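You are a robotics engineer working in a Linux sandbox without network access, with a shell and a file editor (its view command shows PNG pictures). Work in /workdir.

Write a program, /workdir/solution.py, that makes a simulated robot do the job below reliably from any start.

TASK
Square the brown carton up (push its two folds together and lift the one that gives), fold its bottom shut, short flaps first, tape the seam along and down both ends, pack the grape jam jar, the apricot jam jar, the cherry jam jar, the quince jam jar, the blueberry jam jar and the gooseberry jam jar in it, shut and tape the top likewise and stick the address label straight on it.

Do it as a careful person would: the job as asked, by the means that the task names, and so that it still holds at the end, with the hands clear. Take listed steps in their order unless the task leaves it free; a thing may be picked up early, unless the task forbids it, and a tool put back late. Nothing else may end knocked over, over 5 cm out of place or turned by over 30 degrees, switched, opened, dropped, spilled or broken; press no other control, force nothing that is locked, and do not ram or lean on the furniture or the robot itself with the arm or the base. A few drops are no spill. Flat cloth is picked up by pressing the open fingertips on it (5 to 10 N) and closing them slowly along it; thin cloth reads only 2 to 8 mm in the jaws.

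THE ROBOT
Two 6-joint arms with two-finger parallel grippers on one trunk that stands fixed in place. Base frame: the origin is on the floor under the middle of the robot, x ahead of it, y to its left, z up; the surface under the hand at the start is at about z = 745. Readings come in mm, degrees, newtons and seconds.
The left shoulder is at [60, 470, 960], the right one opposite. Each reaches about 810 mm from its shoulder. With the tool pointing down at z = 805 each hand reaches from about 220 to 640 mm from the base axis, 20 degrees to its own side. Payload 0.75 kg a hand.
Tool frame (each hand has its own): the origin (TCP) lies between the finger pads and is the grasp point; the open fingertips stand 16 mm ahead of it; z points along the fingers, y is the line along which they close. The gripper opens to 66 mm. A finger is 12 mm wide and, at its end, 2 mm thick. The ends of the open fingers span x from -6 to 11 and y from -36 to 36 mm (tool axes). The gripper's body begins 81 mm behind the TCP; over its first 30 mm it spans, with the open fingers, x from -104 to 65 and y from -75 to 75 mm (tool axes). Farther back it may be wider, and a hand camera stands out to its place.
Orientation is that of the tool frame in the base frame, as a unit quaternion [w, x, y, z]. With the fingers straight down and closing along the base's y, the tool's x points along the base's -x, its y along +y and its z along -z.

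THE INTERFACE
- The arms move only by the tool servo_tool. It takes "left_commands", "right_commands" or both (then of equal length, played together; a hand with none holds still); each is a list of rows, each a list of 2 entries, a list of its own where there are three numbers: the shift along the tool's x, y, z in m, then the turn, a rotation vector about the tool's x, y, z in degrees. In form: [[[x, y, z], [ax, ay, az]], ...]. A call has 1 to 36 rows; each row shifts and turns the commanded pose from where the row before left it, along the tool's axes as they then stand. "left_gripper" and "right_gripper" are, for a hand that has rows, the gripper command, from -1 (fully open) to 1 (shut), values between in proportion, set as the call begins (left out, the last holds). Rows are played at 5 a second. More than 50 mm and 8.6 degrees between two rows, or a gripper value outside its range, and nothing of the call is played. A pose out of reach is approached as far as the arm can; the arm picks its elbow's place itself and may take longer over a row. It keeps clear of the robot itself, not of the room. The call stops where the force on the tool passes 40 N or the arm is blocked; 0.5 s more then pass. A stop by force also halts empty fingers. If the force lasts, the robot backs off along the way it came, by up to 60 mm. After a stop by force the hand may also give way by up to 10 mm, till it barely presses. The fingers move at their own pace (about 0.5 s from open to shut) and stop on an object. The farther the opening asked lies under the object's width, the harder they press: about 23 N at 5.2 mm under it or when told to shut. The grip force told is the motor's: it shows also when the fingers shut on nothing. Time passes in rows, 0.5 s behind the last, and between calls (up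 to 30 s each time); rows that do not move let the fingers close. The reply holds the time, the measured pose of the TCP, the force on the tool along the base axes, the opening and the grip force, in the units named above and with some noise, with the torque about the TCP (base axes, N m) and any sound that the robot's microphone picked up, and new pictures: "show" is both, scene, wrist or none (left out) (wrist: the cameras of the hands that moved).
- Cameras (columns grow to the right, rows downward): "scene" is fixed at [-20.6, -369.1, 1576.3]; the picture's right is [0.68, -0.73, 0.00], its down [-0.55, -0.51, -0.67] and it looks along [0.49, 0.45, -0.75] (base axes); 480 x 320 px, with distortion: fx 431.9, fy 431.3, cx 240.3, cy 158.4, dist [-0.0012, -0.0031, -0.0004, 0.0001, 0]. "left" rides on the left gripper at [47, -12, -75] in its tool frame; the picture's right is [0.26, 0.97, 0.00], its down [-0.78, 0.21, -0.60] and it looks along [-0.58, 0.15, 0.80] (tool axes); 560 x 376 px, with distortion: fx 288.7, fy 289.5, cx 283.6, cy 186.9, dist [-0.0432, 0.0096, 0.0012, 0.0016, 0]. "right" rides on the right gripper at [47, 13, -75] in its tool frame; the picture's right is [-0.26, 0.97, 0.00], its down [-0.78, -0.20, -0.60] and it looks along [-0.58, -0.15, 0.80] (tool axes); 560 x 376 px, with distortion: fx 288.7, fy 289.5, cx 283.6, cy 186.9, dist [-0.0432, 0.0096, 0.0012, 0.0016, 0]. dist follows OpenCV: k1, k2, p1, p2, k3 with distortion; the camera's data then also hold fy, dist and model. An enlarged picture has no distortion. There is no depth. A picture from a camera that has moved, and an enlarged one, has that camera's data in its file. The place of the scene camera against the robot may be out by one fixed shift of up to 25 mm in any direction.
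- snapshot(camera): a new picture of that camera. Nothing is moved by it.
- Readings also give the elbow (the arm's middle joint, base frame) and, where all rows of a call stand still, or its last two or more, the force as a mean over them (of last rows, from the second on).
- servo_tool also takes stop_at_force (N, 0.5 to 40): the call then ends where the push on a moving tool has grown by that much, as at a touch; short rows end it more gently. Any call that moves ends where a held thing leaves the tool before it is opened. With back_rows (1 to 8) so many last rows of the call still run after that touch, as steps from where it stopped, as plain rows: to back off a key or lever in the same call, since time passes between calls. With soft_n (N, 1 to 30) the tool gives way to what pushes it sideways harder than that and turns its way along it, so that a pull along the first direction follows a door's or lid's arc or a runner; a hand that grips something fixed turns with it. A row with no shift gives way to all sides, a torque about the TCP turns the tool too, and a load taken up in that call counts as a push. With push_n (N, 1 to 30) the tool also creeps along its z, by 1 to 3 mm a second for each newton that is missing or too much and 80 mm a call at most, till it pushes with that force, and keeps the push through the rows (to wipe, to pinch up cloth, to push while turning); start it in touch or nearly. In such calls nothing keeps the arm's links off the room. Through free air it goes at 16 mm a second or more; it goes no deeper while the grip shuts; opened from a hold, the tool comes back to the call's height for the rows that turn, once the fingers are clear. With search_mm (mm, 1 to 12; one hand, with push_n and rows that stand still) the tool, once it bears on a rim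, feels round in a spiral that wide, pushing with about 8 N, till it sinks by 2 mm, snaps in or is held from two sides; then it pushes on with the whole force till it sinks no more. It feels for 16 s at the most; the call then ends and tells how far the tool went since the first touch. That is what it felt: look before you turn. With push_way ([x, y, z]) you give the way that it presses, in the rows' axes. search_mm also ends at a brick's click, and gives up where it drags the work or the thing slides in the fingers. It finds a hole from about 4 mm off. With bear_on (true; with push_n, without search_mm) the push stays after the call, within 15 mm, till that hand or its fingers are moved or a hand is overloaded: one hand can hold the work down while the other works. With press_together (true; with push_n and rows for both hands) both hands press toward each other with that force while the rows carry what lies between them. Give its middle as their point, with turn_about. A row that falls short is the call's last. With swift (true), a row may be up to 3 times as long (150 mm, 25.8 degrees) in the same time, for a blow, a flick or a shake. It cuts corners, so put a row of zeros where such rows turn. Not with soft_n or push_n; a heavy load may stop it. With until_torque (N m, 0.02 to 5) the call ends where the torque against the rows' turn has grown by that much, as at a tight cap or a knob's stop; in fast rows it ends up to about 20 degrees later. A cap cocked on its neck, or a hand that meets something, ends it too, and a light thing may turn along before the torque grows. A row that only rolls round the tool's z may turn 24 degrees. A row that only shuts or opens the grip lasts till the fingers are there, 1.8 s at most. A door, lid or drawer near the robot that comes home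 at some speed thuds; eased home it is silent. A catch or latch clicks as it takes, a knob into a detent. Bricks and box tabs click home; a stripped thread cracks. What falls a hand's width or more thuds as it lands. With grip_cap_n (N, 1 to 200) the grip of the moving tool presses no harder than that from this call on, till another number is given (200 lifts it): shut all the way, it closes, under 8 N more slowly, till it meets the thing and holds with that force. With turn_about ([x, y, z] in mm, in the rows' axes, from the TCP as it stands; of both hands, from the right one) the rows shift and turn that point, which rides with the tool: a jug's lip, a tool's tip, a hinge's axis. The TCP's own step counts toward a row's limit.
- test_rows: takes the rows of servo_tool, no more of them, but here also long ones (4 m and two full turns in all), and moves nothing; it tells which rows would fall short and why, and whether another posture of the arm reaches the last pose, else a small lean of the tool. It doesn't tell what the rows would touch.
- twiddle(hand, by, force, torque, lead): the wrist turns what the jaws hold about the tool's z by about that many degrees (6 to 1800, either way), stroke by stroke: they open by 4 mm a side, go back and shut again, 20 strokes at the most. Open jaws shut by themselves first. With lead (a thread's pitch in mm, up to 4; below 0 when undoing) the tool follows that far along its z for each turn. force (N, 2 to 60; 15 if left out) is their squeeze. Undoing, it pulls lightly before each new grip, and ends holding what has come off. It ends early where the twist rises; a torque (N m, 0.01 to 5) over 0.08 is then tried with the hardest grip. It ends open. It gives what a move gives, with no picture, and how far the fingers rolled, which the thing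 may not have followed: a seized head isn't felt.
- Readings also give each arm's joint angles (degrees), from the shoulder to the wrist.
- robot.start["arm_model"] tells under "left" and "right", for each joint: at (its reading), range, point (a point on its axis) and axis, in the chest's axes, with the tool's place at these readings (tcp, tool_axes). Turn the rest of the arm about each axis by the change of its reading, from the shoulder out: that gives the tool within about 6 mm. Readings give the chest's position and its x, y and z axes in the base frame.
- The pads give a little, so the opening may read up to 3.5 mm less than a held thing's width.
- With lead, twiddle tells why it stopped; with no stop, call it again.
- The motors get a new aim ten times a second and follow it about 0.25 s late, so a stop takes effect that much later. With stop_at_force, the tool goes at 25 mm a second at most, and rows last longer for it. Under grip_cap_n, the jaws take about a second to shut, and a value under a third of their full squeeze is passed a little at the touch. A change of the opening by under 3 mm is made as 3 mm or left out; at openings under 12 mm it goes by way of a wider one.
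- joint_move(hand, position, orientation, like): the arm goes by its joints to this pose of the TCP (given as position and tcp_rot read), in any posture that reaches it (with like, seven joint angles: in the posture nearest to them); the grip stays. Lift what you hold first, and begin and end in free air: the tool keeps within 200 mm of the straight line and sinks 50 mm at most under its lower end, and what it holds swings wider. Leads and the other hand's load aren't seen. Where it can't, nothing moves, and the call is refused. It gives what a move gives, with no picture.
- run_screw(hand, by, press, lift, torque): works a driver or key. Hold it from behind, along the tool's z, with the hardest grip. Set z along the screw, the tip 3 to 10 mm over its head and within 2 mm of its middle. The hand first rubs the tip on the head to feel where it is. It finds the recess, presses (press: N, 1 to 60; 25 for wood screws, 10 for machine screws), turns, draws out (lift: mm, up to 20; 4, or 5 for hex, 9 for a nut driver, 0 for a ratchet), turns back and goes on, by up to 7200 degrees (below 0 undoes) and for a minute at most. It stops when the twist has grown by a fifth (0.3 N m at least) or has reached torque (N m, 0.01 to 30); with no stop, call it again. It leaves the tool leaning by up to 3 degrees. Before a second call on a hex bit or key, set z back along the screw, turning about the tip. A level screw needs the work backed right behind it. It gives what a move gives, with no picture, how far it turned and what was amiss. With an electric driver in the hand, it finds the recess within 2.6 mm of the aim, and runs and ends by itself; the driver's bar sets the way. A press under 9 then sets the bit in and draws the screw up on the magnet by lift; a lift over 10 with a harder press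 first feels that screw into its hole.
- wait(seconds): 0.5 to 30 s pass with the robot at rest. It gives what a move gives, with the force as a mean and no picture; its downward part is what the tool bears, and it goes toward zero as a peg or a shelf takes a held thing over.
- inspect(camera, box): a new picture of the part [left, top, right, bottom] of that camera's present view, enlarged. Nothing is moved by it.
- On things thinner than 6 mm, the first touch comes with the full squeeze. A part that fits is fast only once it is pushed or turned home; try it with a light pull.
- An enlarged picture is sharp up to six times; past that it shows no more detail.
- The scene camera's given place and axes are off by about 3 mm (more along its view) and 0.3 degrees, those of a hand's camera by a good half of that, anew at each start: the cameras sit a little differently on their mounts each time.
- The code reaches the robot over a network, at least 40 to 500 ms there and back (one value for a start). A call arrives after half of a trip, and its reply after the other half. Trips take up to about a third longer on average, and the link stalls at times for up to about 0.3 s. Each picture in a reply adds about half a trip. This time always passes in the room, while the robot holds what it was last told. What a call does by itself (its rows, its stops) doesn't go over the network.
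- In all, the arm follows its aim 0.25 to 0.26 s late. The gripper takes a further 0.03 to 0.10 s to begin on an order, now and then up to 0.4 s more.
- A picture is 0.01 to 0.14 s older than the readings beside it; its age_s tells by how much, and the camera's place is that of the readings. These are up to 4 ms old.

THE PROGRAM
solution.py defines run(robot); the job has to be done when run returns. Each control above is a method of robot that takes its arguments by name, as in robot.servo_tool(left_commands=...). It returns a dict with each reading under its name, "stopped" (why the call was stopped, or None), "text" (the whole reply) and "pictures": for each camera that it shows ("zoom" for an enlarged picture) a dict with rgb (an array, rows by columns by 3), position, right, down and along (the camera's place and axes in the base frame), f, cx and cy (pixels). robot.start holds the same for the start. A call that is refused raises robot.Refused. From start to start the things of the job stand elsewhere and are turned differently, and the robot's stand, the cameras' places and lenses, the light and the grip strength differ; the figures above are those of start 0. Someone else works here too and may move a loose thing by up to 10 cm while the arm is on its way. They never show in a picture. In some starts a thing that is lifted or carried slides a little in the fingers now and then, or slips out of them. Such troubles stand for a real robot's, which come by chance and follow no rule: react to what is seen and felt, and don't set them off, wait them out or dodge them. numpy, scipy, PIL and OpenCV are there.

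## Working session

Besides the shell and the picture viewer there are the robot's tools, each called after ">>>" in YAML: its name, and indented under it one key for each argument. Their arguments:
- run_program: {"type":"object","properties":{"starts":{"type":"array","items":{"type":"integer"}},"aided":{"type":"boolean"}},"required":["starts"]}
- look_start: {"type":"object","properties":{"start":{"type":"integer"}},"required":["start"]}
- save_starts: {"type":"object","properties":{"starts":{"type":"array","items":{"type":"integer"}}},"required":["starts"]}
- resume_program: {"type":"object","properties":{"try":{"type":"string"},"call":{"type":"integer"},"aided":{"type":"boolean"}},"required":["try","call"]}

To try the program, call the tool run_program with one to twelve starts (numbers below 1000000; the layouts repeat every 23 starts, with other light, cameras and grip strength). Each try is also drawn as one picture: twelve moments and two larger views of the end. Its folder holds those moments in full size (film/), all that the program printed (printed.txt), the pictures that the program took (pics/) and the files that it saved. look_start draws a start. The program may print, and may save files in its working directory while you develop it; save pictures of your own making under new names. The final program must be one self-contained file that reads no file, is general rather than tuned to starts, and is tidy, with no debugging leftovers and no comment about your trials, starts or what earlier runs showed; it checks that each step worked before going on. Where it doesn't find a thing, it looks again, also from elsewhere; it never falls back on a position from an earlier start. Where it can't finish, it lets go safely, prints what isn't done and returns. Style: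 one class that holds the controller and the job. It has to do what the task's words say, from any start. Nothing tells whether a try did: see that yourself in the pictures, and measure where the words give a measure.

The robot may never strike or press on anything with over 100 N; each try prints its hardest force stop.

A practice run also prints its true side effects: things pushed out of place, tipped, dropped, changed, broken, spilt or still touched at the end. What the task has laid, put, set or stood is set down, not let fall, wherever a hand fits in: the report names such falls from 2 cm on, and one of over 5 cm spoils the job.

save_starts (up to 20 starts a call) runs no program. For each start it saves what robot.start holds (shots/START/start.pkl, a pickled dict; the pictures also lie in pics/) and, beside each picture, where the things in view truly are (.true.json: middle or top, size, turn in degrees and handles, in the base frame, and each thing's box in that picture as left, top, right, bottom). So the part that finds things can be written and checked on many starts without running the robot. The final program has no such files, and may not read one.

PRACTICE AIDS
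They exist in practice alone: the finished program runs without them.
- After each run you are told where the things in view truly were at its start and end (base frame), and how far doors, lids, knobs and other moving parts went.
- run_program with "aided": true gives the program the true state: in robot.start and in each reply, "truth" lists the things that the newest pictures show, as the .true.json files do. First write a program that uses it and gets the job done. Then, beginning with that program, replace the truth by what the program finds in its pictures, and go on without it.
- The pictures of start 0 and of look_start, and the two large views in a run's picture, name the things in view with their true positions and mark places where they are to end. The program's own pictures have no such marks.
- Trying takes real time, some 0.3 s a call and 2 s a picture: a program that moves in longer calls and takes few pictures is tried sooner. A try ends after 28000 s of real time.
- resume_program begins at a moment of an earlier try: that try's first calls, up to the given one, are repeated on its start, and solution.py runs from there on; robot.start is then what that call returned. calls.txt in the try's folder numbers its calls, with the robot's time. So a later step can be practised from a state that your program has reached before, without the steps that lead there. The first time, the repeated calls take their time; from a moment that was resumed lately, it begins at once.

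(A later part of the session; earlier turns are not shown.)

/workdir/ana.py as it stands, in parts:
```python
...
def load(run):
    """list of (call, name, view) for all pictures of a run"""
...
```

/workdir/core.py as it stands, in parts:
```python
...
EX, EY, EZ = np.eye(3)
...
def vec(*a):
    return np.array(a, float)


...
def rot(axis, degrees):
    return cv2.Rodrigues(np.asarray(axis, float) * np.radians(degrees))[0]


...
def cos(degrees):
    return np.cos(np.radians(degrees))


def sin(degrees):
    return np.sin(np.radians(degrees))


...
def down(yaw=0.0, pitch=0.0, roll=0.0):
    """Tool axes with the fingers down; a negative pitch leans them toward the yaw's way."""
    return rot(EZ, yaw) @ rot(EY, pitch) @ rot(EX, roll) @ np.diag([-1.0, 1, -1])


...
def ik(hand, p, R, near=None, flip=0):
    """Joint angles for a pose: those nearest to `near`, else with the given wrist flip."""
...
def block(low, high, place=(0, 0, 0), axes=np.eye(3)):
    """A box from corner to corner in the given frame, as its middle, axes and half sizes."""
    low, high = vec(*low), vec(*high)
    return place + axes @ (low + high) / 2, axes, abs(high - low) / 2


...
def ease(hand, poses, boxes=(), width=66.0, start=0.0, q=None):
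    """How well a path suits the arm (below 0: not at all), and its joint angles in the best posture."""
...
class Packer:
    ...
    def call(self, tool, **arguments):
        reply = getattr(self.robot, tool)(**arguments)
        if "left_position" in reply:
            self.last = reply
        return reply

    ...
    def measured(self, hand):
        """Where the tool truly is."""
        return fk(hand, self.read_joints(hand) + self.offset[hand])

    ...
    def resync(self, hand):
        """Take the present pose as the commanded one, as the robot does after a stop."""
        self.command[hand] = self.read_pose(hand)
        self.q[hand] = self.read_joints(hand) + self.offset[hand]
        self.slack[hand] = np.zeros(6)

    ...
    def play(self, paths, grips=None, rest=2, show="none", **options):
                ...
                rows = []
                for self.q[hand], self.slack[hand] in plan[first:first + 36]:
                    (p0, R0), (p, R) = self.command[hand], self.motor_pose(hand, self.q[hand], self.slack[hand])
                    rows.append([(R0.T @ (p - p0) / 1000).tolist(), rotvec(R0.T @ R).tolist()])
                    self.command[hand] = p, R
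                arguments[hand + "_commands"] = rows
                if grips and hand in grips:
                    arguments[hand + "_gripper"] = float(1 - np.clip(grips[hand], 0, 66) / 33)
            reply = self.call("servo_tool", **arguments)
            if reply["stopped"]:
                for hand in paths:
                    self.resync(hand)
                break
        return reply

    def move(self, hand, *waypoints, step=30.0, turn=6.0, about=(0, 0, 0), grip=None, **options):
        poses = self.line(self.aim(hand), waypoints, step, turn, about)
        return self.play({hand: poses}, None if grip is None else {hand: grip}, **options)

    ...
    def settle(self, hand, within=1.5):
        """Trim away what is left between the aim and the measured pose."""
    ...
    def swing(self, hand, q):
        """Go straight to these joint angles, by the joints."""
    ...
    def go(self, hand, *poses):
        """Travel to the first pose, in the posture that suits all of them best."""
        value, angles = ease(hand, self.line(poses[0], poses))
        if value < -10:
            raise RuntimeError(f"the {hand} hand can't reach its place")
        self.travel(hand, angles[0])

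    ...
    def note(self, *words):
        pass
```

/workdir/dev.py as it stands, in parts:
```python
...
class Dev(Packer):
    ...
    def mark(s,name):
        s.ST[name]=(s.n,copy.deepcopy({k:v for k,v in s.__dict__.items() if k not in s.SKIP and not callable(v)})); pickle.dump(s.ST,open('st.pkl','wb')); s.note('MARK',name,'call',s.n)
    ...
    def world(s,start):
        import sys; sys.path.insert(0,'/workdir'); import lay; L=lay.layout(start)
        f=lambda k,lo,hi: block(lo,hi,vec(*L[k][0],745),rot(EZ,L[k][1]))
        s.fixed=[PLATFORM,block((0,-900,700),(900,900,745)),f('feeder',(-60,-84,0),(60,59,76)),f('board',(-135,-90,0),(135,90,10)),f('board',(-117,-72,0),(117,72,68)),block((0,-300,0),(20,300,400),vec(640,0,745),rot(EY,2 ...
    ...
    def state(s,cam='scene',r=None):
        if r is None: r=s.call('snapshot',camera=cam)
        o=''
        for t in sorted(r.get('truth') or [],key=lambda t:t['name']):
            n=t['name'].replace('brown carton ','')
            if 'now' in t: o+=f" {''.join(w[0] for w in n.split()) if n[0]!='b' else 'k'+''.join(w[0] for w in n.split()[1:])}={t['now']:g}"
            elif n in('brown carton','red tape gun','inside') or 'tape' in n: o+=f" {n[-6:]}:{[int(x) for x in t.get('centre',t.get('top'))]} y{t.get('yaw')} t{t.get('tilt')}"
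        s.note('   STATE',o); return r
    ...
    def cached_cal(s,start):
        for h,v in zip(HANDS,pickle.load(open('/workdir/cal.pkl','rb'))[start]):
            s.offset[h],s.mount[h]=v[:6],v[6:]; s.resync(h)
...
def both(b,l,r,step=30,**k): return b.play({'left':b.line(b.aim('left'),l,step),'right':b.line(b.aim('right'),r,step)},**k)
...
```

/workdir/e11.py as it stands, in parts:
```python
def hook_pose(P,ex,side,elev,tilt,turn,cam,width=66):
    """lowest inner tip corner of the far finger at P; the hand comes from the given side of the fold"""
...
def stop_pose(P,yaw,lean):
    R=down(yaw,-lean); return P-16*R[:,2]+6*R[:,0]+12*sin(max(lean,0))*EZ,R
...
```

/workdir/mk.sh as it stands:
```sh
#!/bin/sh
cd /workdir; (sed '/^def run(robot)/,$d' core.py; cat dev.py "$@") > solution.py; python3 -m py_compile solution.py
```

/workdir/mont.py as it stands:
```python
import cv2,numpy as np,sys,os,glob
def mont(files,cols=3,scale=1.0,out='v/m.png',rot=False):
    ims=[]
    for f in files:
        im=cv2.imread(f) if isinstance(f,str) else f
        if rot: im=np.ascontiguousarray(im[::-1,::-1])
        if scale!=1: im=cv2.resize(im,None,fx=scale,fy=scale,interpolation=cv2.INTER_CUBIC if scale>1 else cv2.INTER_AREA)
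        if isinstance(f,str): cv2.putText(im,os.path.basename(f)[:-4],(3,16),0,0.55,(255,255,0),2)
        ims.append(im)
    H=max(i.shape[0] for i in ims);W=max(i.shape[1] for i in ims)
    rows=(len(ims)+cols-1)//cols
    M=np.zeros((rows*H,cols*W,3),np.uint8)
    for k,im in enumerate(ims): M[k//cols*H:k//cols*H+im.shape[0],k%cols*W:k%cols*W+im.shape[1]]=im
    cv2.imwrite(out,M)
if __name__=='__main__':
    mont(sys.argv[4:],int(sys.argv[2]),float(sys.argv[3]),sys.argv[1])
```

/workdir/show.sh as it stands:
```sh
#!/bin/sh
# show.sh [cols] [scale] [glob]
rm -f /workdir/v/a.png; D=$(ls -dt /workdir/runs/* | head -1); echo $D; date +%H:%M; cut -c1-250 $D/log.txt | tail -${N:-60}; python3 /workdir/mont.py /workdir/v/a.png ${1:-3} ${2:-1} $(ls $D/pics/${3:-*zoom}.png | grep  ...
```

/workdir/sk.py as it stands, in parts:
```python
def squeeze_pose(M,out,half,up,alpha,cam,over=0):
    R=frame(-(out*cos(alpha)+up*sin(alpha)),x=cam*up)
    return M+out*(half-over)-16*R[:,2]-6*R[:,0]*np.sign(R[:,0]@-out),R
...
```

```bash
cd /workdir && ./show.sh 3 1 >/dev/null; cut -c1-700 $(ls -dt runs/* | head -1)/log.txt
```

```text
1 swing t1 |l [300 401 1047] e[0 1 -3] r[0 1 0] F[0 1 -4] w66
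2 swing t5 |r [264 -74 833] e[0 2 -4] r[0 0 0] F[4 8 -4] w66
3 play t6 |r [264 -74 833] e[-1 2 -3] r[0 0 0] F[3 8 -4] w66
5 swing t9 |r [227 -33 929] e[0 -2 3] r[0 0 0] F[-3 -11 -1] w66
6 swing t10 |r [228 -28 864] e[1 4 9] r[1 0 0] F[1 1 2] w66
7 play t12 |r [228 -29 861] e[1 3 6] r[1 0 0] F[0 1 2] w66
9 swing t14 |r [372 -55 860] e[3 -3 6] r[0 0 0] F[-6 -12 0] w66
10 play t16 |r [371 -53 860] e[2 -1 6] r[0 0 0] F[-6 -11 0] w66
   STATE  carton:[317, 37, 747] y0.0 t0 kbf=0 kw=178 fbf=0 ftf=0 inside:[317, -5, 818] y0.0 tNone lbf=0 lw=2
{'name': 'label feeder', 'centre': [469.0, -175.0, 782.0], 'size': [120.0, 118.0, 75.0], 'yaw': -87.0, 'tilt': 0, 'foot_top_z': [745.0, 820.0]}
[(15, 35, 6, 16, 1), (15, 35, 6, 16, -1), (13, 45, 6, 16, 1), (13, 45, 6, 16, -1), (10, 55, 6, 16, 1), (10, 55, 6, 16, -1), (10, 45, 6, 8, 1), (10, 45, 6, 8, -1), (10, 35, 6, 8, 1), (10, 35, 6, 8, -1), (6, 55, 6, 8, 1), (6, 55, 6, 8, -1)]
13 swing t20 |r [238 -27 856] e[2 0 -5] r[-1 0 0] F[5 13 -1] w66
14 play t23 |r [237 -28 856] e[1 -1 -5] r[-1 0 0] F[3 5 -4] w0
MARK a call 14
0 0  | 205: right hand would fall short: row 1 (row 1: the arm would meet the robot's body; short by 6.0 mm and 0.0 degree | 212: right hand would fall short: row 1 (row 1: the arm would meet the robot's body; short by 6.0 mm and 0.0 degree | 219: right hand would fall short: row 1 (row 1: the arm would meet the robot's body; short by 6.0 mm and 0.0 degree | 226: right hand would fall short: row 1 (row 1: the arm would meet the robot's body; short by 6.0 mm and 0.0 degree | 233: right hand would fall short: row 1 (row 1: the arm would meet the robot's body; short by 5.0 mm and 0.0 degree
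0 -5  | 206: every row is in reach | 213: every row is in reach | 220: every row is in reach | 227: every row is in reach | 234: every row is in reach
90 0  | 211: right hand would fall short: row 1 (row 1: the arm would meet the robot's body; short by 3.0 mm and 2.0 degree | 218: right hand would fall short: row 1 (row 1: the arm would meet the robot's body; short by 3.0 mm and 2.0 degree | 225: right hand would fall short: row 1 (row 1: the arm would meet the robot's body; short by 3.0 mm and 2.0 degree | 232: right hand would fall short: row 1 (row 1: the arm would meet the robot's body; short by 3.0 mm and 2.0 degree | 239: right hand would fall short: row 1 (row 1: the arm would meet the robot's body; short by 3.0 mm and 2.0 degree
45 0  | 207: right hand would fall short: row 1 (row 1: the arm would meet the robot's body; short by 33.0 mm and 11.0 degr | 214: right hand would fall short: row 1 (row 1: the arm would meet the robot's body; short by 14.0 mm and 4.0 degre | 221: right hand would fall short: row 1 (row 1: the arm would meet the robot's body; short by 8.0 mm and 2.0 degree | 228: right hand would fall short: row 1 (row 1: the arm would meet the robot's body; short by 5.0 mm and 1.0 degree | 235: right hand would fall short: row 1 (row 1: the arm would meet the robot's body; short by 5.0 mm and 1.0 degree
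```

View /workdir/v/a.png

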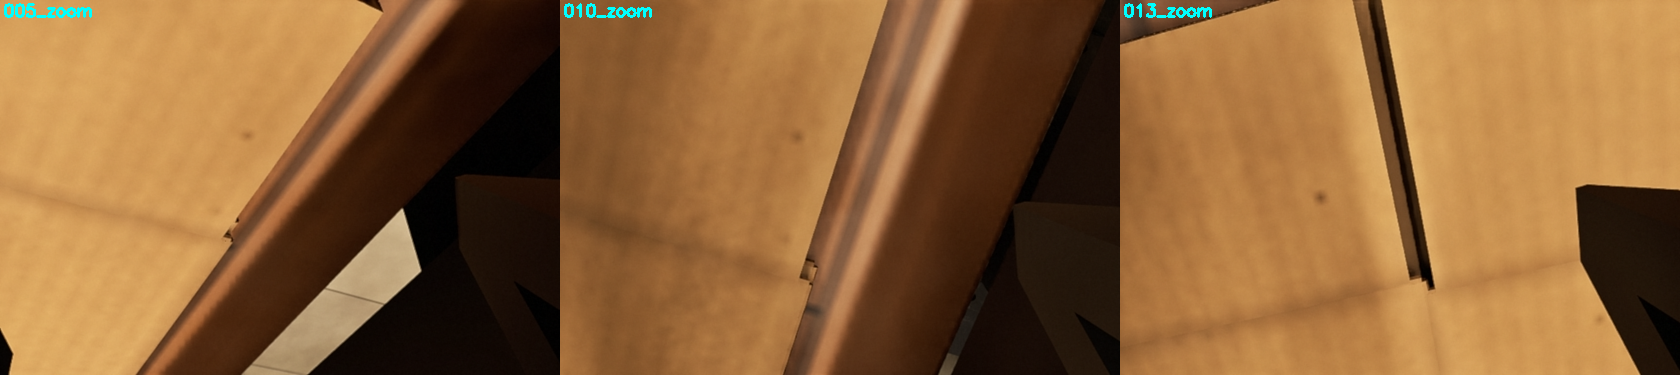

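```bash
cd /workdir && sed -n '1,/^def job/p' e11.py | sed '$d' >> sk.py && cat > e12.py <<'E'
RESUME=('026_start4','a')
def job(b):
    t=b.T['inside']; yaw=t['yaw']; Rc=rot(EZ,yaw); ex,ey=Rc[:,0],Rc[:,1]; c=vec(*t['top'])+Rc@vec(70,42,0); c[2]=745
    A=c-170*ex+1.5*EZ; B=c+170*ex+7.5*EZ
    f=lambda P:hook_pose(P+20*ey,ex,1,55,7,8,1); g=lambda P,lean=-9:stop_pose(P-20*ey,yaw,lean)
    b.extra=[block((-170,-119,0),(170,119,13),c,Rc)]
    b.go('left',f(B+12*ex+30*EZ),f(B)); 
    both(b,[f(B+12*ex+12*EZ)],[g(A-10*ex+20*EZ)],grips={'left':66})
    both(b,[f(B+12*ex),f(B)],[g(A-10*ex),g(A-3*ex)],4); b.mark('b')
    b.state(r=both(b,[f(B-18*ex)],[g(A+14*ex)],2,show='both'))
    def arc(th,over=0,dz=0): return c+(30+140*cos(th)-over)*ex+(2.5+140*sin(th)+dz)*EZ
    for th,o in ((6,20),(10,22),(15,24),(20,24)):
        b.state(r=both(b,[f(arc(th,o))],[g(A+16*ex)],2,show='both'))
E
./mk.sh sk.py e12.py
```

```text
(no output)
```

>>> resume_program:
  try: "026_start4"
  call: 14
  aided: true

```text
start 4: the program ran to its end; ended at 46 s after 8 calls; force stops 0; side effects: none; picture: runs/027_start4/film.png
truly, at the start (base frame, mm): grape jam jar middle [544.0, 383.0, 783.0], turned 126.0 degrees; brown carton inside top [317.0, -5.0, 818.0], turned 0.0 degrees; apricot jam jar middle [503.0, 463.0, 783.0], turned 104.0 degrees; cherry jam jar middle [467.0, 342.0, 783.0], turned 138.0 degrees; quince jam jar middle [425.0, 422.0, 783.0], turned 113.0 degrees; blueberry jam jar middle [389.0, 301.0, 783.0], turned 118.0 degrees; gooseberry jam jar middle [347.0, 381.0, 783.0], turned 130.0 degrees; address label middle [443.0, -176.0, 820.0], turned -87.0 degrees; brown carton left wall middle [286.0, 37.0, 753.0], turned to 2.0 degrees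 (shut 90.0, open 0.0); brown carton left bottom flap middle [287.0, -43.0, 753.0], turned to 0.0 degrees (shut 90.0, open 0.0); brown carton left top flap middle [286.0, 116.0, 753.0], turned to 0.0 degrees (shut 90.0, open 0.0); brown carton front bottom flap middle [317.0, -47.0, 747.0], turned to 0.0 degrees (shut 90.0, open 0.0); brown carton front top flap middle [316.0, 121.0, 747.0], turned to 0.0 degrees (shut 90.0, open 0.0); brown carton back wall middle [456.0, 38.0, 756.0], turned to 178.0 degrees (shut 90.0, open 0.0); brown carton back bottom flap middle [457.0, -46.0, 756.0], turned to 0.0 degrees (shut 90.0, open 0.0); brown carton back top flap middle [456.0, 121.0, 756.0], turned to 0.0 degrees (shut 90.0, open 0.0)
truly, at the end (base frame, mm): brown carton middle [306.0, 35.0, 747.0], turned 1.0 degrees; grape jam jar middle [544.0, 383.0, 783.0], turned 126.0 degrees; brown carton inside top [306.0, -7.0, 818.0], turned 1.0 degrees; apricot jam jar middle [503.0, 463.0, 783.0], turned 104.0 degrees; cherry jam jar middle [467.0, 342.0, 783.0], turned 138.0 degrees; quince jam jar middle [425.0, 422.0, 783.0], turned 113.0 degrees; blueberry jam jar middle [389.0, 301.0, 783.0], turned 118.0 degrees; gooseberry jam jar middle [347.0, 381.0, 783.0], turned 130.0 degrees; address label middle [443.0, -176.0, 820.0], turned -87.0 degrees; brown carton left wall middle [275.0, 34.0, 753.0], turned to 2.0 degrees (shut 90.0, open 0.0); brown carton back wall middle [445.0, 37.0, 756.0], turned to 178.0 degrees (shut 90.0, open 0.0); brown carton left bottom flap middle [277.0, -46.0, 753.0], turned to 0.0 degrees (shut 90.0, open 0.0); brown carton back top flap middle [444.0, 121.0, 756.0], turned to 0.0 degrees (shut 90.0, open 0.0); brown carton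 left top flap middle [274.0, 114.0, 753.0], turned to 0.0 degrees (shut 90.0, open 0.0); brown carton front bottom flap middle [307.0, -49.0, 747.0], turned to 0.0 degrees (shut 90.0, open 0.0); brown carton back bottom flap middle [447.0, -47.0, 756.0], turned to 0.0 degrees (shut 90.0, open 0.0)
truly, parts that move: brown carton left wall turns from 90 (shut) to 0 (open) degrees: 2 at the start, 2 to 2 on the way, 2 at the end; brown carton left bottom flap turns from 90 (shut) to 0 (open) degrees: 0 at the start, 0 to 0 on the way, 0 at the end; brown carton left top flap turns from 90 (shut) to 0 (open) degrees: 0 at the start, 0 to 0 on the way, 0 at the end; brown carton front bottom flap turns from 90 (shut) to 0 (open) degrees: 0 at the start, 0 to 0 on the way, 0 at the end; brown carton front top flap turns from 90 (shut) to 0 (open) degrees: 0 at the start, 0 to 0 on the way, 0 at the end; brown carton back wall turns from 90 (shut) to 0 (open) degrees: 178 at the start, 178 to 178 on the way, 178 at the end; brown carton back bottom flap turns from 90 (shut) to 0 (open) degrees: 0 at the start, 0 to 0 on the way, 0 at the end; brown carton back top flap turns from 90 (shut) to 0 (open) degrees: 0 at the start, 0 to 0 on the way, 0 at the end
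```

```bash
cd /workdir && ./show.sh 3 1 '*'
```

```text
/workdir/runs/027_start4
01:45
15 swing t25 |l [538 58 806] e[1 3 6] r[0 -1 0] F[-12 8 3] w66
16 play t27 |l [538 56 783] e[2 1 1] r[0 0 0] F[-12 7 4] w66 |r [207 16 788] e[3 -1 5] r[0 -1 0] F[-3 -11 2] w0 [right hand out of reach, approached as far as the arm can: row 4 (row 4: the arm would meet the robot's body; short by 4.0 mm and 0.0 deg
17 play t28 |l [538 57 772] e[13 2 2] r[0 0 0] F[-12 8 3] w66 |r [205 17 788] e[-5 0 25] r[0 -1 0] F[-3 -10 2] w0 [right hand out of reach, approached as far as the arm can: row 1 (row 1: the arm would meet the robot's body; short by 11.0 mm and 1.0 
MARK b call 17
18 play t31 |l [518 57 766] e[11 2 -5] r[1 0 0] F[6 -4 -3] w66 |r [221 16 786] e[-6 -1 23] r[0 0 1] F[-3 -7 1] w0
   STATE  carton:[306, 35, 747] y1.0 t0 kbf=0 ktf=0 kw=178 fbf=0 inside:[307, -7, 818] y1.0 tNone lbf=0 ltf=0 lw=2
19 play t35 |l [514 57 775] e[10 1 -6] r[1 1 0] F[-3 2 -2] w66 |r [223 16 786] e[-7 -1 23] r[0 0 1] F[-3 -7 1] w0
   STATE  carton:[306, 35, 747] y1.0 t0 kbf=0 ktf=0 kw=178 fbf=0 inside:[306, -7, 818] y1.0 tNone lbf=0 ltf=0 lw=2
20 play t38 |l [510 56 783] e[10 1 -7] r[1 1 0] F[6 -5 -3] w66 |r [223 16 786] e[-6 -1 23] r[0 0 1] F[-2 -6 0] w0
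   STATE  carton:[306, 35, 747] y1.0 t0 kbf=0 ktf=0 kw=178 fbf=0 inside:[306, -7, 818] y1.0 tNone lbf=0 ltf=0 lw=2
21 play t42 |l [507 56 796] e[11 1 -6] r[0 1 0] F[1 0 -3] w66 |r [223 16 786] e[-6 -1 23] r[0 0 1] F[0 -3 1] w0
   STATE  carton:[306, 35, 747] y1.0 t0 kbf=0 ktf=0 kw=178 fbf=0 inside:[306, -7, 818] y1.0 tNone lbf=0 ltf=0 lw=2
22 play t45 |l [503 56 808] e[11 1 -5] r[0 1 0] F[-1 1 -2] w66 |r [223 17 787] e[-6 0 24] r[0 0 1] F[-1 -4 0] w0
   STATE  carton:[306, 35, 747] y1.0 t0 kbf=0 ktf=0 kw=178 fbf=0 inside:[306, -7, 818] y1.0 tNone lbf=0 ltf=0 lw=2
```

```bash
cd /workdir && python3 - <<'E'
import pickle
L=pickle.load(open('/workdir/runs/027_start4/log.pkl','rb'))
print([k for k in L[1][3]]); print(L[1][3]['text'][:900])
E
python3 - <<'E'
s=open('/workdir/core.py').read()
s=s.replace('''            reply = self.call("servo_tool", **arguments)
            if reply["stopped"]:
                for hand in paths:
                    self.resync(hand)
                break
''','''            reply = self.call("servo_tool", **arguments)
            short = [hand for hand in paths if f"{hand} hand out of reach" in reply["text"]]
            if reply["stopped"] or short:
                for hand in paths if reply["stopped"] else short:
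                    self.resync(hand)
                break
''')
open('/workdir/core.py','w').write(s)
E
cat > e12.py <<'E'
def job(b):
    b.cached_cal(13); b.world(13)
    t=b.T['inside']; yaw=t['yaw']; Rc=rot(EZ,yaw); ex,ey=Rc[:,0],Rc[:,1]; c=vec(*t['top'])+Rc@vec(70,42,0); c[2]=745
    A=c-170*ex+1.5*EZ; B=c+170*ex+7.5*EZ; b.note(A,B,yaw)
    b.swing('left',ik('left',vec(300,400,1050),down(0,0))); b.swing('right',ik('right',vec(300,-200,1050),down(0,0)))
    b.extra=[block((-170,-119,0),(170,119,13),c,Rc)]
    # slide by the long edges
    def edge(c,yaw,side,x,over,dz=0):
        R=rot(EZ,yaw); return squeeze_pose(c+R[:,0]*x+(3+dz)*EZ,side*R[:,1],117,EZ,78,1,over)
    c1=vec(405,20,745); y1=0
    for h,sd in(('left',1),('right',-1)): b.go(h,edge(c,yaw,sd,-60,-12,40),edge(c1,y1,sd,-60,0))
    two=lambda L,step,**k:both(b,[edge(c,y,1,-60,o,dz) for c,y,o,dz in L],[edge(c,y,-1,-60,o,dz) for c,y,o,dz in L],step,**k)
    two([(c,yaw,-12,15)],20,grips={'left':66,'right':66}); two([(c,yaw,-12,0)],5)
    b.state(r=two([(c,yaw,6,0)],3,show='scene')); b.state(r=two([(c1,y1,6,0)],10,show='scene')); b.state(r=two([(c1,y1,-10,0),(c1,y1,-15,60)],8,show='scene'))
    b.state(); t=b.T['inside']; yaw=t['yaw']; Rc=rot(EZ,yaw); ex,ey=Rc[:,0],Rc[:,1]; c=vec(*t['top'])+Rc@vec(70,42,0); c[2]=745
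    A=c-170*ex+1.5*EZ; B=c+170*ex+7.5*EZ; b.note(A,B,yaw); b.extra=[block((-170,-119,0),(170,119,13),c,Rc)]
    b.c,b.yaw=c,yaw; b.mark('a')
    f=lambda P:hook_pose(P+20*ey,ex,1,55,7,8,1); g=lambda P,lean=-9:stop_pose(P-20*ey,yaw,lean)
    b.go('right',g(A-6*ex+50*EZ)); b.go('left',f(B+12*ex+30*EZ),f(B)); 
    both(b,[f(B+12*ex+12*EZ)],[g(A-6*ex+20*EZ)],grips={'left':66,'right':0})
    both(b,[f(B+12*ex),f(B)],[g(A-6*ex),g(A-3*ex)],4); b.mark('b')
    b.state(r=both(b,[f(B-18*ex)],[g(A+14*ex)],2,show='both'))
    def arc(th,over=0,dz=0): return c+(30+140*cos(th)-over)*ex+(2.5+140*sin(th)+dz)*EZ
    for th,o in ((6,20),(10,22),(15,24),(20,24)):
        b.state(r=both(b,[f(arc(th,o))],[g(A+16*ex)],2,show='both'))
E
./mk.sh sk.py e12.py
```

```text
['stopped', 'text', 't', 'left_position', 'left_tcp_rot', 'left_ft_force', 'left_torque', 'left_gripper_width', 'left_grasp_force', 'left_joint angles', 'left_elbow', 'right_position', 'right_tcp_rot', 'right_ft_force', 'right_torque', 'right_gripper_width', 'right_grasp_force', 'right_joint angles', 'right_elbow', 'right hand out of reach, approached as far as the arm can', "left joints allow a turn about the tool's z of", "right joints allow a turn about the tool's z of", 'chest position', 'chest axes', 'truth', 'pictures']
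t: 26.9
left_position: [529.6, 53.2, 784.1]
left_tcp_rot: [0.206, 0.732, -0.616, 0.203]
left_ft_force: [-11.8, 6.7, 4.3]
left_torque: [0.08, 0.19, -0.04]
left_gripper_width: 66.0
left_grasp_force: 0.0
left_joint angles: [33.6, 56.0, 0.0, 59.2, 35.7, 48.3, 113.1]
left_elbow: [294.9, 314.2, 1078.0]
right_position: [196.7, 27.8, 792.3]
right_tcp_rot: [-0.042, -0.065, 0.997, 0.017]
right_ft_force: [-3.4, -11.2, 1.5]
right_torque: [0.09, -0.1, -0.06]
right_gripper_width: 0.0
right_grasp_force: 25.7
right_joint angles: [72.6, 44.2, 0.0, 74.2, 5.9, 61.6, 62.4]
right_elbow: [134.9, -229.9, 1134.0]
right hand out of reach, approached as far as the arm can: row 4 (row 4: the arm would meet the robot's body; short by 4.0 mm and 0.0 degrees)
left joints allow a turn about the tool's z of: [280.0, -60.0]
right joints allow a turn about the tool's z of: [10.0, 0.0]
chest position: [0.1, 0.0, 960.0]
ch
```

>>> run_program:
  starts: [13]
  aided: true

```text
start 13: the program ran to its end; ended at 22 s after 11 calls; force stops 0; side effects: none; picture: runs/028_start13/film.png
truly, at the start (base frame, mm): brown carton middle [383.0, -93.0, 747.0], turned -7.0 degrees; grape jam jar middle [432.0, 310.0, 783.0], turned -115.0 degrees; brown carton inside top [378.0, -135.0, 818.0], turned -7.0 degrees; apricot jam jar middle [383.0, 234.0, 783.0], turned -137.0 degrees; cherry jam jar middle [506.0, 262.0, 783.0], turned -103.0 degrees; quince jam jar middle [457.0, 186.0, 783.0], turned -128.0 degrees; blueberry jam jar middle [580.0, 214.0, 783.0], turned -123.0 degrees; gooseberry jam jar middle [531.0, 139.0, 783.0], turned -111.0 degrees; address label middle [535.0, -354.0, 820.0], turned -97.0 degrees; brown carton left wall middle [353.0, -90.0, 753.0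], turned to 2.0 degrees (shut 90.0, open 0.0); brown carton left bottom flap middle [344.0, -169.0, 753.0], turned to 0.0 degrees (shut 90.0, open 0.0); brown carton left top flap middle [362.0, -10.0, 753.0], turned to 0.0 degrees (shut 90.0, open 0.0); brown carton front bottom flap middle [373.0, -176.0, 747.0], turned to 0.0 degrees (shut 90.0, open 0.0); jam jar board middle [482.0, 224.0, 750.0], turned -123.0 degrees; brown carton front top flap middle [392.0, -10.0, 747.0], turned to 0.0 degrees (shut 90.0, open 0.0); brown carton back wall middle [522.0, -109.0, 756.0], turned to 178.0 degrees (shut 90.0, open 0.0)
truly, at the end (base frame, mm): brown carton middle [349.0, 20.0, 747.0], turned -3.0 degrees; grape jam jar middle [415.0, 346.0, 783.0], turned -108.0 degrees; brown carton inside top [347.0, -22.0, 819.0], turned -3.0 degrees; apricot jam jar middle [376.0, 264.0, 783.0], turned -130.0 degrees; cherry jam jar middle [494.0, 308.0, 783.0], turned -96.0 degrees; quince jam jar middle [455.0, 226.0, 783.0], turned -121.0 degrees; blueberry jam jar middle [574.0, 269.0, 783.0], turned -116.0 degrees; gooseberry jam jar middle [534.0, 188.0, 783.0], turned -104.0 degrees; address label middle [535.0, -354.0, 820.0], turned -97.0 degrees; brown carton left top flap middle [324.0, 102.0, 754.0], turned to -0.9 degrees (shut 90.0, open 0.0); brown carton front top flap middle [354.0, 104.0, 747.0], turned to 0.0 degrees (shut 90.0, open 0.0); brown carton left wall middle [319.0, 22.0, 753.0], turned to 2.0 degrees (shut 90.0, open 0.0); brown carton left bottom flap middle [314.0, -58.0, 753.0], turned to -0.0 degrees (shut 90.0, open 0.0); brown carton front bottom flap middle [344.0, -64.0, 747.0], turned to -0.0 degrees (shut 90.0, open 0.0); brown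 carton back top flap middle [494.0, 96.0, 755.0], turned to 0.1 degrees (shut 90.0, open 0.0); jam jar board middle [475.0, 267.0, 750.0], turned -116.0 degrees
truly, parts that move: brown carton left wall turns from 90 (shut) to 0 (open) degrees: 2 at the start, 2 to 2 on the way, 2 at the end; brown carton left bottom flap turns from 90 (shut) to 0 (open) degrees: 0 at the start, 0 to 0 on the way, -0 at the end; brown carton left top flap turns from 90 (shut) to 0 (open) degrees: 0 at the start, -1 to 0.3 on the way, -0.9 at the end; brown carton front bottom flap turns from 90 (shut) to 0 (open) degrees: 0 at the start, 0 to 0 on the way, -0 at the end; brown carton front top flap turns from 90 (shut) to 0 (open) degrees: 0 at the start, 0 to 0 on the way, 0 at the end; brown carton back wall turns from 90 (shut) to 0 (open) degrees: 178 at the start, 178 to 178 on the way, 178 at the end; brown carton back bottom flap turns from 90 (shut) to 0 (open) degrees: 0 at the start, 0 to 0 on the way, 0 at the end; brown carton back top flap turns from 90 (shut) to 0 (open) degrees: 0 at the start, 0 to 0.1 on the way, 0.1 at the end
EXC
```

```bash
cd /workdir && ./show.sh 3 1 '*'
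```

```text
/workdir/runs/028_start13
01:47
[283.9 -81.1 746.5] [ 621.3 -122.6  752.5] -7.0
1 swing t1 |l [303 398 1052] e[3 -2 2] r[0 -1 0] F[5 -3 3] w66
2 swing t3 |r [301 -196 1050] e[1 4 0] r[0 0 0] F[6 7 4] w66
3 swing t5 |l [411 45 807] e[1 2 5] r[0 0 0] F[-9 9 2] w66
4 swing t7 |r [379 -228 808] e[3 3 6] r[1 -1 1] F[2 1 3] w66
5 play t8 |l [412 43 779] e[2 1 1] r[0 0 0] F[-4 6 -1] w66 |r [376 -230 778] e[-1 2 1] r[0 0 1] F[-1 0 -2] w66
6 play t10 |l [412 43 765] e[2 0 3] r[0 0 0] F[-5 6 1] w66 |r [378 -230 765] e[1 1 2] r[0 0 0] F[1 1 1] w66
7 play t13 |l [416 38 760] e[8 13 -2] r[1 0 0] F[-1 9 2] w66 |r [380 -223 763] e[1 -9 1] r[0 0 -1] F[-5 -9 4] w66
   STATE  carton:[387, -91, 747] y-7.0 t0 kbf=0 ktf=0 fbf=-0 ftf=-0 inside:[382, -133, 819] y-7.0 tNone lbf=-0 ltf=0.3 lw=2
8 play t17 |l [352 149 761] e[7 9 -1] r[0 0 1] F[2 4 -1] w66 |r [356 -115 764] e[11 -15 2] r[-1 0 -2] F[3 -7 7] w66
   STATE  carton:[352, 17, 747] y-2.0 t0 kbf=0 ktf=0.1 fbf=-0 ftf=-0 inside:[350, -25, 818] y-2.0 tNone lbf=0 ltf=-1 lw=2
9 play t20 |l [345 161 823] e[0 0 0] r[0 0 0] F[4 -4 -3] w66 |r [346 -119 822] e[1 2 0] r[0 0 0] F[3 4 -1] w66
   STATE  carton:[349, 20, 747] y-3.0 t0 kbf=0 ktf=0.1 fbf=-0 ftf=0 inside:[347, -22, 819] y-3.0 tNone lbf=-0 ltf=-0.9 lw=2
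   STATE  carton:[349, 20, 747] y-3.0 t0 kbf=0 ktf=0.1 fbf=-0 ftf=0 inside:[347, -22, 819] y-3.0 tNone lbf=-0 ltf=-0.9 lw=2
[249.3  25.2 746.5] [588.9   7.4 752.5] -3.0
MARK a call 10
11 swing t22 |r [239 5 818] e[0 -1 5] r[0 0 0] F[-6 -11 2] w66
Traceback (most recent call last):
  File "solution.py", line 621, in run
    try: job(b)
         ~~~^^^
  File "solution.py", line 701, in job
    b.go('right',g(A-6*ex+50*EZ)); b.go('left',f(B+12*ex+30*EZ),f(B));
                                   ~~~~^^^^^^^^^^^^^^^^^^^^^^^^^^^^^^
  File "solution.py", line 424, in go
    raise RuntimeError(f"the {hand} hand can't reach its place")
RuntimeError: the left hand can't reach its place
```

```bash
cd /workdir
cat > e13.py <<'E'
RESUME=('028_start13','a')
def job(b):
    c,yaw=b.c,b.yaw; Rc=rot(EZ,yaw); ex,ey=Rc[:,0],Rc[:,1]; b.fixed=b.fixed[:3]
    A=c-170*ex+1.5*EZ; B=c+170*ex+7.5*EZ
    res=[]
    for elev,turn,cam in itertools.product((35,45,55),(0,8,16),(1,-1)):
        f=lambda P:hook_pose(P+20*ey,ex,1,elev,7,turn,cam)
        v,Q=ease('left',[f(B+10*ex+30*EZ),f(B+10*ex),f(B-30*ex+50*EZ)]); res.append((round(min(v,10)-turn/2),elev,turn,cam))
    res.sort(reverse=True); b.note(res[:8]); _,elev,turn,cam=res[0]
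    f=lambda P:hook_pose(P+20*ey,ex,1,elev,7,turn,cam); g=lambda P,lean=-9:stop_pose(P-20*ey,yaw,lean)
    b.go('right',g(A-6*ex+50*EZ)); b.go('left',f(B+10*ex+30*EZ),f(B)); 
    both(b,[f(B+10*ex+12*EZ)],[g(A-6*ex+20*EZ)],grips={'left':66,'right':0})
    both(b,[f(B+10*ex),f(B)],[g(A-6*ex),g(A-3*ex)],4); b.mark('b')
    b.state(r=both(b,[f(B-18*ex)],[g(A+14*ex)],2,show='both'))
    def arc(th,over=0,dz=0): return c+(30+140*cos(th)-over)*ex+(2.5+140*sin(th)+dz)*EZ
    for th,o in ((6,20),(10,22),(15,24),(20,24)):
        b.state(r=both(b,[f(arc(th,o))],[g(A+16*ex)],2,show='both'))
E
./mk.sh sk.py e13.py
```

```text
(no output)
```

>>> resume_program:
  try: "028_start13"
  call: 10
  aided: true

```text
start 13: the program ran to its end; ended at 43 s after 10 calls; force stops 0; side effects: jam carton left is still touched; picture: runs/029_start13/film.png
truly, at the start (base frame, mm): brown carton middle [383.0, -93.0, 747.0], turned -7.0 degrees; grape jam jar middle [432.0, 310.0, 783.0], turned -115.0 degrees; brown carton inside top [378.0, -135.0, 818.0], turned -7.0 degrees; apricot jam jar middle [383.0, 234.0, 783.0], turned -137.0 degrees; cherry jam jar middle [506.0, 262.0, 783.0], turned -103.0 degrees; quince jam jar middle [457.0, 186.0, 783.0], turned -128.0 degrees; blueberry jam jar middle [580.0, 214.0, 783.0], turned -123.0 degrees; gooseberry jam jar middle [531.0, 139.0, 783.0], turned -111.0 degrees; address label middle [535.0, -354.0, 820.0], turned -97.0 degrees; brown carton left wall middle [353.0, -90.0, 753.0], turned to 2.0 degrees (shut 90.0, open 0.0); brown carton left bottom flap middle [344.0, -169.0, 753.0], turned to 0.0 degrees (shut 90.0, open 0.0); brown carton left top flap middle [362.0, -10.0, 753.0], turned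 to 0.0 degrees (shut 90.0, open 0.0); brown carton front bottom flap middle [373.0, -176.0, 747.0], turned to 0.0 degrees (shut 90.0, open 0.0); jam jar board middle [482.0, 224.0, 750.0], turned -123.0 degrees; brown carton front top flap middle [392.0, -10.0, 747.0], turned to 0.0 degrees (shut 90.0, open 0.0); brown carton back wall middle [522.0, -109.0, 756.0], turned to 178.0 degrees (shut 90.0, open 0.0)
truly, at the end (base frame, mm): brown carton middle [350.0, 20.0, 747.0], turned -3.0 degrees; grape jam jar middle [415.0, 346.0, 783.0], turned -108.0 degrees; brown carton inside top [347.0, -22.0, 818.0], turned -3.0 degrees; apricot jam jar middle [376.0, 264.0, 783.0], turned -130.0 degrees; cherry jam jar middle [494.0, 308.0, 783.0], turned -96.0 degrees; quince jam jar middle [455.0, 226.0, 783.0], turned -121.0 degrees; blueberry jam jar middle [573.0, 269.0, 783.0], turned -116.0 degrees; gooseberry jam jar middle [550.0, 201.0, 780.0], turned 147.0 degrees; address label middle [535.0, -354.0, 820.0], turned -97.0 degrees; brown carton back wall middle [489.0, 12.0, 756.0], turned to 178.0 degrees (shut 90.0, open 0.0); brown carton left wall middle [320.0, 22.0, 753.0], turned to 2.0 degrees (shut 90.0, open 0.0); brown carton back top flap middle [494.0, 96.0, 755.0], turned to 0.1 degrees (shut 90.0, open 0.0); brown carton left bottom flap middle [315.0, -58.0, 753.0], turned to -0.0 degrees (shut 90.0, open 0.0); brown carton back bottom flap middle [485.0, -72.0, 756.0], turned to 0.0 degrees (shut 90.0, open 0.0); brown carton left top flap middle [324.0, 102.0, 754.0], turned to -0.9 degrees (shut 90.0, open 0.0); brown carton front bottom flap middle [345.0, -63.0, 747.0], turned to 0.0 degrees (shut 90.0, open 0.0)
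truly, parts that move: brown carton left wall turns from 90 (shut) to 0 (open) degrees: 2 at the start, 2 to 2 on the way, 2 at the end; brown carton left bottom flap turns from 90 (shut) to 0 (open) degrees: 0 at the start, 0 to 0 on the way, -0 at the end; brown carton left top flap turns from 90 (shut) to 0 (open) degrees: 0 at the start, -1 to 0.3 on the way, -0.9 at the end; brown carton front bottom flap turns from 90 (shut) to 0 (open) degrees: 0 at the start, 0 to 0 on the way, 0 at the end; brown carton front top flap turns from 90 (shut) to 0 (open) degrees: 0 at the start, 0 to 0 on the way, 0 at the end; brown carton back wall turns from 90 (shut) to 0 (open) degrees: 178 at the start, 178 to 178 on the way, 178 at the end; brown carton back bottom flap turns from 90 (shut) to 0 (open) degrees: 0 at the start, 0 to 0 on the way, 0 at the end; brown carton back top flap turns from 90 (shut) to 0 (open) degrees: 0 at the start, 0 to 0.1 on the way, 0.1 at the end
```

```bash
cd /workdir && ./show.sh 3 1 '*'
```

```text
/workdir/runs/029_start13
01:48
[(-5, 35, 16, 1), (-5, 35, 16, -1), (-7, 45, 16, 1), (-7, 45, 16, -1), (-8, 35, 8, 1), (-8, 35, 8, -1), (-10, 45, 8, 1), (-10, 45, 8, -1)]
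11 swing t22 |r [239 5 818] e[0 -1 4] r[0 0 -1] F[-6 -11 2] w66
12 swing t24 |l [565 26 875] e[-2 0 6] r[0 0 0] F[-11 7 4] w66
13 swing t25 |l [568 11 845] e[2 -15 46] r[-2 -3 -1] F[-9 3 24] w66
14 play t26 |l [567 23 784] e[0 -4 3] r[0 0 0] F[6 -4 -2] w66 |r [239 7 786] e[0 1 2] r[0 0 0] F[0 1 0] w0
15 play t29 |l [564 24 785] e[7 -3 16] r[-1 -2 0] F[2 -1 7] w66 |r [242 6 765] e[0 1 2] r[0 0 0] F[-1 -2 0] w0
MARK b call 15
16 play t32 |l [550 29 784] e[11 1 15] r[-1 -2 0] F[5 -1 4] w66 |r [258 5 763] e[-1 0 0] r[0 0 0] F[-3 -4 0] w0
   STATE  carton:[349, 20, 747] y-3.0 t0 kbf=0 ktf=0.1 kw=178 fbf=-0 inside:[347, -22, 819] y-3.0 tNone lbf=-0 ltf=-0.9 lw=2
17 play t35 |l [541 30 783] e[5 2 4] r[0 -1 0] F[-2 2 1] w66 |r [259 4 764] e[-2 0 1] r[0 0 0] F[-4 -9 1] w0
   STATE  carton:[350, 20, 747] y-3.0 t0 kbf=0 ktf=0.1 kw=178 fbf=0 inside:[347, -22, 818] y-3.0 tNone lbf=-0 ltf=-0.9 lw=2
18 play t37 |l [532 29 785] e[0 1 -3] r[0 0 0] F[5 -3 -4] w66 |r [260 5 764] e[-1 0 1] r[0 0 0] F[-4 -8 0] w0
   STATE  carton:[350, 20, 747] y-3.0 t0 kbf=0 ktf=0.1 kw=178 fbf=0 inside:[347, -22, 818] y-3.0 tNone lbf=-0 ltf=-0.9 lw=2
19 play t40 |l [528 29 797] e[0 0 -3] r[0 0 0] F[8 -4 -4] w66 |r [260 5 765] e[-1 1 1] r[0 0 0] F[-4 -7 1] w0
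   STATE  carton:[350, 20, 747] y-3.0 t0 kbf=0 ktf=0.1 kw=178 fbf=0 inside:[347, -22, 818] y-3.0 tNone lbf=-0 ltf=-0.9 lw=2
20 play t43 |l [523 29 808] e[-1 0 -4] r[0 0 0] F[-2 1 -2] w66 |r [260 5 765] e[-1 1 1] r[0 0 0] F[-3 -6 1] w0
   STATE  carton:[350, 20, 747] y-3.0 t0 kbf=0 ktf=0.1 kw=178 fbf=0 inside:[347, -22, 818] y-3.0 tNone lbf=-0 ltf=-0.9 lw=2
```

```bash
cd /workdir && cat > e13.py <<'E'
RESUME=('026_start4','a')
def flat(b):
    b.state(); t=b.T['inside']; yaw=t['yaw']; Rc=rot(EZ,yaw); c=vec(*t['top'])+Rc@vec(70,42,0); c[2]=745
    b.extra=[block((-170,-119,0),(170,119,13),c,Rc)]; return c,yaw,Rc[:,0],Rc[:,1]
def job(b):
    c,yaw,ex,ey=flat(b); b.fixed=b.fixed[:5]
    def edge(c,yaw,side,x,over,dz=0):
        R=rot(EZ,yaw); return squeeze_pose(c+R[:,0]*x+(1+dz)*EZ,side*R[:,1],123,EZ,78,1,over)
    c1=vec(403,45,745); y1=0
    for h,sd in(('left',1),('right',-1)): b.go(h,edge(c,yaw,sd,-70,-12,40),edge(c1,y1,sd,-70,0))
    two=lambda L,step,**k:both(b,[edge(c,y,1,-70,o,dz) for c,y,o,dz in L],[edge(c,y,-1,-70,o,dz) for c,y,o,dz in L],step,**k)
    two([(c,yaw,-10,15)],20,grips={'left':66,'right':66}); two([(c,yaw,-10,0)],5)
    two([(c,yaw,5,0)],3); two([(c1,y1,5,0)],10); two([(c1,y1,-10,0),(c1,y1,-15,60)],8)
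    c,yaw,ex,ey=flat(b); A=c-170*ex; B=c+170*ex; b.note(A,B)
    f=lambda P:hook_pose(P+20*ey,ex,1,45,7,8,1); g=lambda P,lean=-6:stop_pose(P-10*ey,yaw,lean)
    b.go('right',g(A-6*ex+50*EZ)); b.go('left',f(B+9*ex+40*EZ),f(B)); 
    both(b,[f(B+9*ex+12*EZ)],[g(A-6*ex+12*EZ)],grips={'left':66,'right':0})
    both(b,[f(B+9*ex-5*EZ)],[g(A-6*ex-5*EZ)],2)
    dz=b.measured('left')[0][2]-f(B)[0][2]; dr=b.measured('right')[0][2]-g(A)[0][2]; b.note('table at',dz,dr)
    b.move('right',g(A+2*ex+(dr-1)*EZ),step=2); c,yaw,ex,ey=flat(b); A=c-170*ex+(dr-1)*EZ; B=c+170*ex+(7+dz)*EZ
    b.move('left',f(B+7*ex),step=3); b.settle('left',1); b.c,b.dz,b.dr=c,dz,dr; b.mark('b')
    b.state(r=both(b,[f(B-18*ex)],[g(A+14*ex)],2,show='both'))
    def arc(th,over=0): return c+(30+140*cos(th)-over)*ex+(2.5+140*sin(th)+dz)*EZ
    for th,o in ((6,20),(10,22),(15,24),(20,24)):
        b.state(r=both(b,[f(arc(th,o))],[g(A+16*ex)],2,show='both'))
E
./mk.sh sk.py e13.py
```

```text
(no output)
```

>>> resume_program:
  try: "026_start4"
  call: 14
  aided: true

```text
start 4: the program ran to its end; ended at 77 s after 23 calls; force stops 0; side effects: jam carton left is still touched; picture: runs/030_start4/film.png
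truly, at the start (base frame, mm): grape jam jar middle [544.0, 383.0, 783.0], turned 126.0 degrees; brown carton inside top [317.0, -5.0, 818.0], turned 0.0 degrees; apricot jam jar middle [503.0, 463.0, 783.0], turned 104.0 degrees; cherry jam jar middle [467.0, 342.0, 783.0], turned 138.0 degrees; quince jam jar middle [425.0, 422.0, 783.0], turned 113.0 degrees; blueberry jam jar middle [389.0, 301.0, 783.0], turned 118.0 degrees; gooseberry jam jar middle [347.0, 381.0, 783.0], turned 130.0 degrees; address label middle [443.0, -176.0, 820.0], turned -87.0 degrees; brown carton left wall middle [286.0, 37.0, 753.0], turned to 2.0 degrees (shut 90.0, open 0.0); brown carton left bottom flap middle [287.0, -43.0, 753.0], turned to 0.0 degrees (shut 90.0, open 0.0); brown carton left top flap middle [286.0, 116.0, 753.0], turned to 0.0 degrees (shut 90.0, open 0.0); brown carton front bottom flap middle [317.0, -47.0, 747.0], turned to 0.0 degrees (shut 90.0, open 0.0); brown carton front top flap middle [316.0, 121.0, 747.0], turned to 0.0 degrees (shut 90.0, open 0.0); brown carton back wall middle [456.0, 38.0, 756.0], turned to 178.0 degrees (shut 90.0, open 0.0); brown carton back bottom flap middle [457.0, -46.0, 756.0], turned to 0.0 degrees (shut 90.0, open 0.0); brown carton back top flap middle [456.0, 121.0, 756.0], turned to 0.0 degrees (shut 90.0, open 0.0)
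truly, at the end (base frame, mm): brown carton middle [343.0, 48.0, 747.0], turned 0.0 degrees; grape jam jar middle [544.0, 383.0, 783.0], turned 126.0 degrees; brown carton inside top [344.0, 6.0, 818.0], turned 0.0 degrees; apricot jam jar middle [503.0, 463.0, 783.0], turned 104.0 degrees; cherry jam jar middle [467.0, 342.0, 783.0], turned 138.0 degrees; quince jam jar middle [425.0, 422.0, 783.0], turned 113.0 degrees; blueberry jam jar middle [389.0, 301.0, 783.0], turned 118.0 degrees; gooseberry jam jar middle [347.0, 381.0, 783.0], turned 130.0 degrees; address label middle [443.0, -176.0, 820.0], turned -87.0 degrees; brown carton back wall middle [483.0, 49.0, 756.0], turned to 178.0 degrees (shut 90.0, open 0.0); brown carton left wall middle [313.0, 48.0, 753.0], turned to 2.0 degrees (shut 90.0, open 0.0); brown carton back top flap middle [483.0, 133.0, 756.0], turned to 0.0 degrees (shut 90.0, open 0.0); brown carton left bottom flap middle [314.0, -32.0, 753.0], turned to 0.1 degrees (shut 90.0, open 0.0); brown carton left top flap middle [313.0, 128.0, 753.0], turned to 0.1 degrees (shut 90.0, open 0.0); brown carton back bottom flap middle [484.0, -35.0, 756.0], turned to 0.0 degrees (shut 90.0, open 0.0); brown carton front bottom flap middle [344.0, -36.0, 747.0], turned to 0.0 degrees (shut 90.0, open 0.0)
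truly, parts that move: brown carton left wall turns from 90 (shut) to 0 (open) degrees: 2 at the start, 2 to 2 on the way, 2 at the end; brown carton left bottom flap turns from 90 (shut) to 0 (open) degrees: 0 at the start, 0 to 0.2 on the way, 0.1 at the end; brown carton left top flap turns from 90 (shut) to 0 (open) degrees: 0 at the start, 0 to 0.2 on the way, 0.1 at the end; brown carton front bottom flap turns from 90 (shut) to 0 (open) degrees: 0 at the start, 0 to 0 on the way, 0 at the end; brown carton front top flap turns from 90 (shut) to 0 (open) degrees: 0 at the start, 0 to 0.1 on the way, 0.1 at the end; brown carton back wall turns from 90 (shut) to 0 (open) degrees: 178 at the start, 178 to 178 on the way, 178 at the end; brown carton back bottom flap turns from 90 (shut) to 0 (open) degrees: 0 at the start, 0 to 0 on the way, 0 at the end; brown carton back top flap turns from 90 (shut) to 0 (open) degrees: 0 at the start, 0 to 0 on the way, 0 at the end
```

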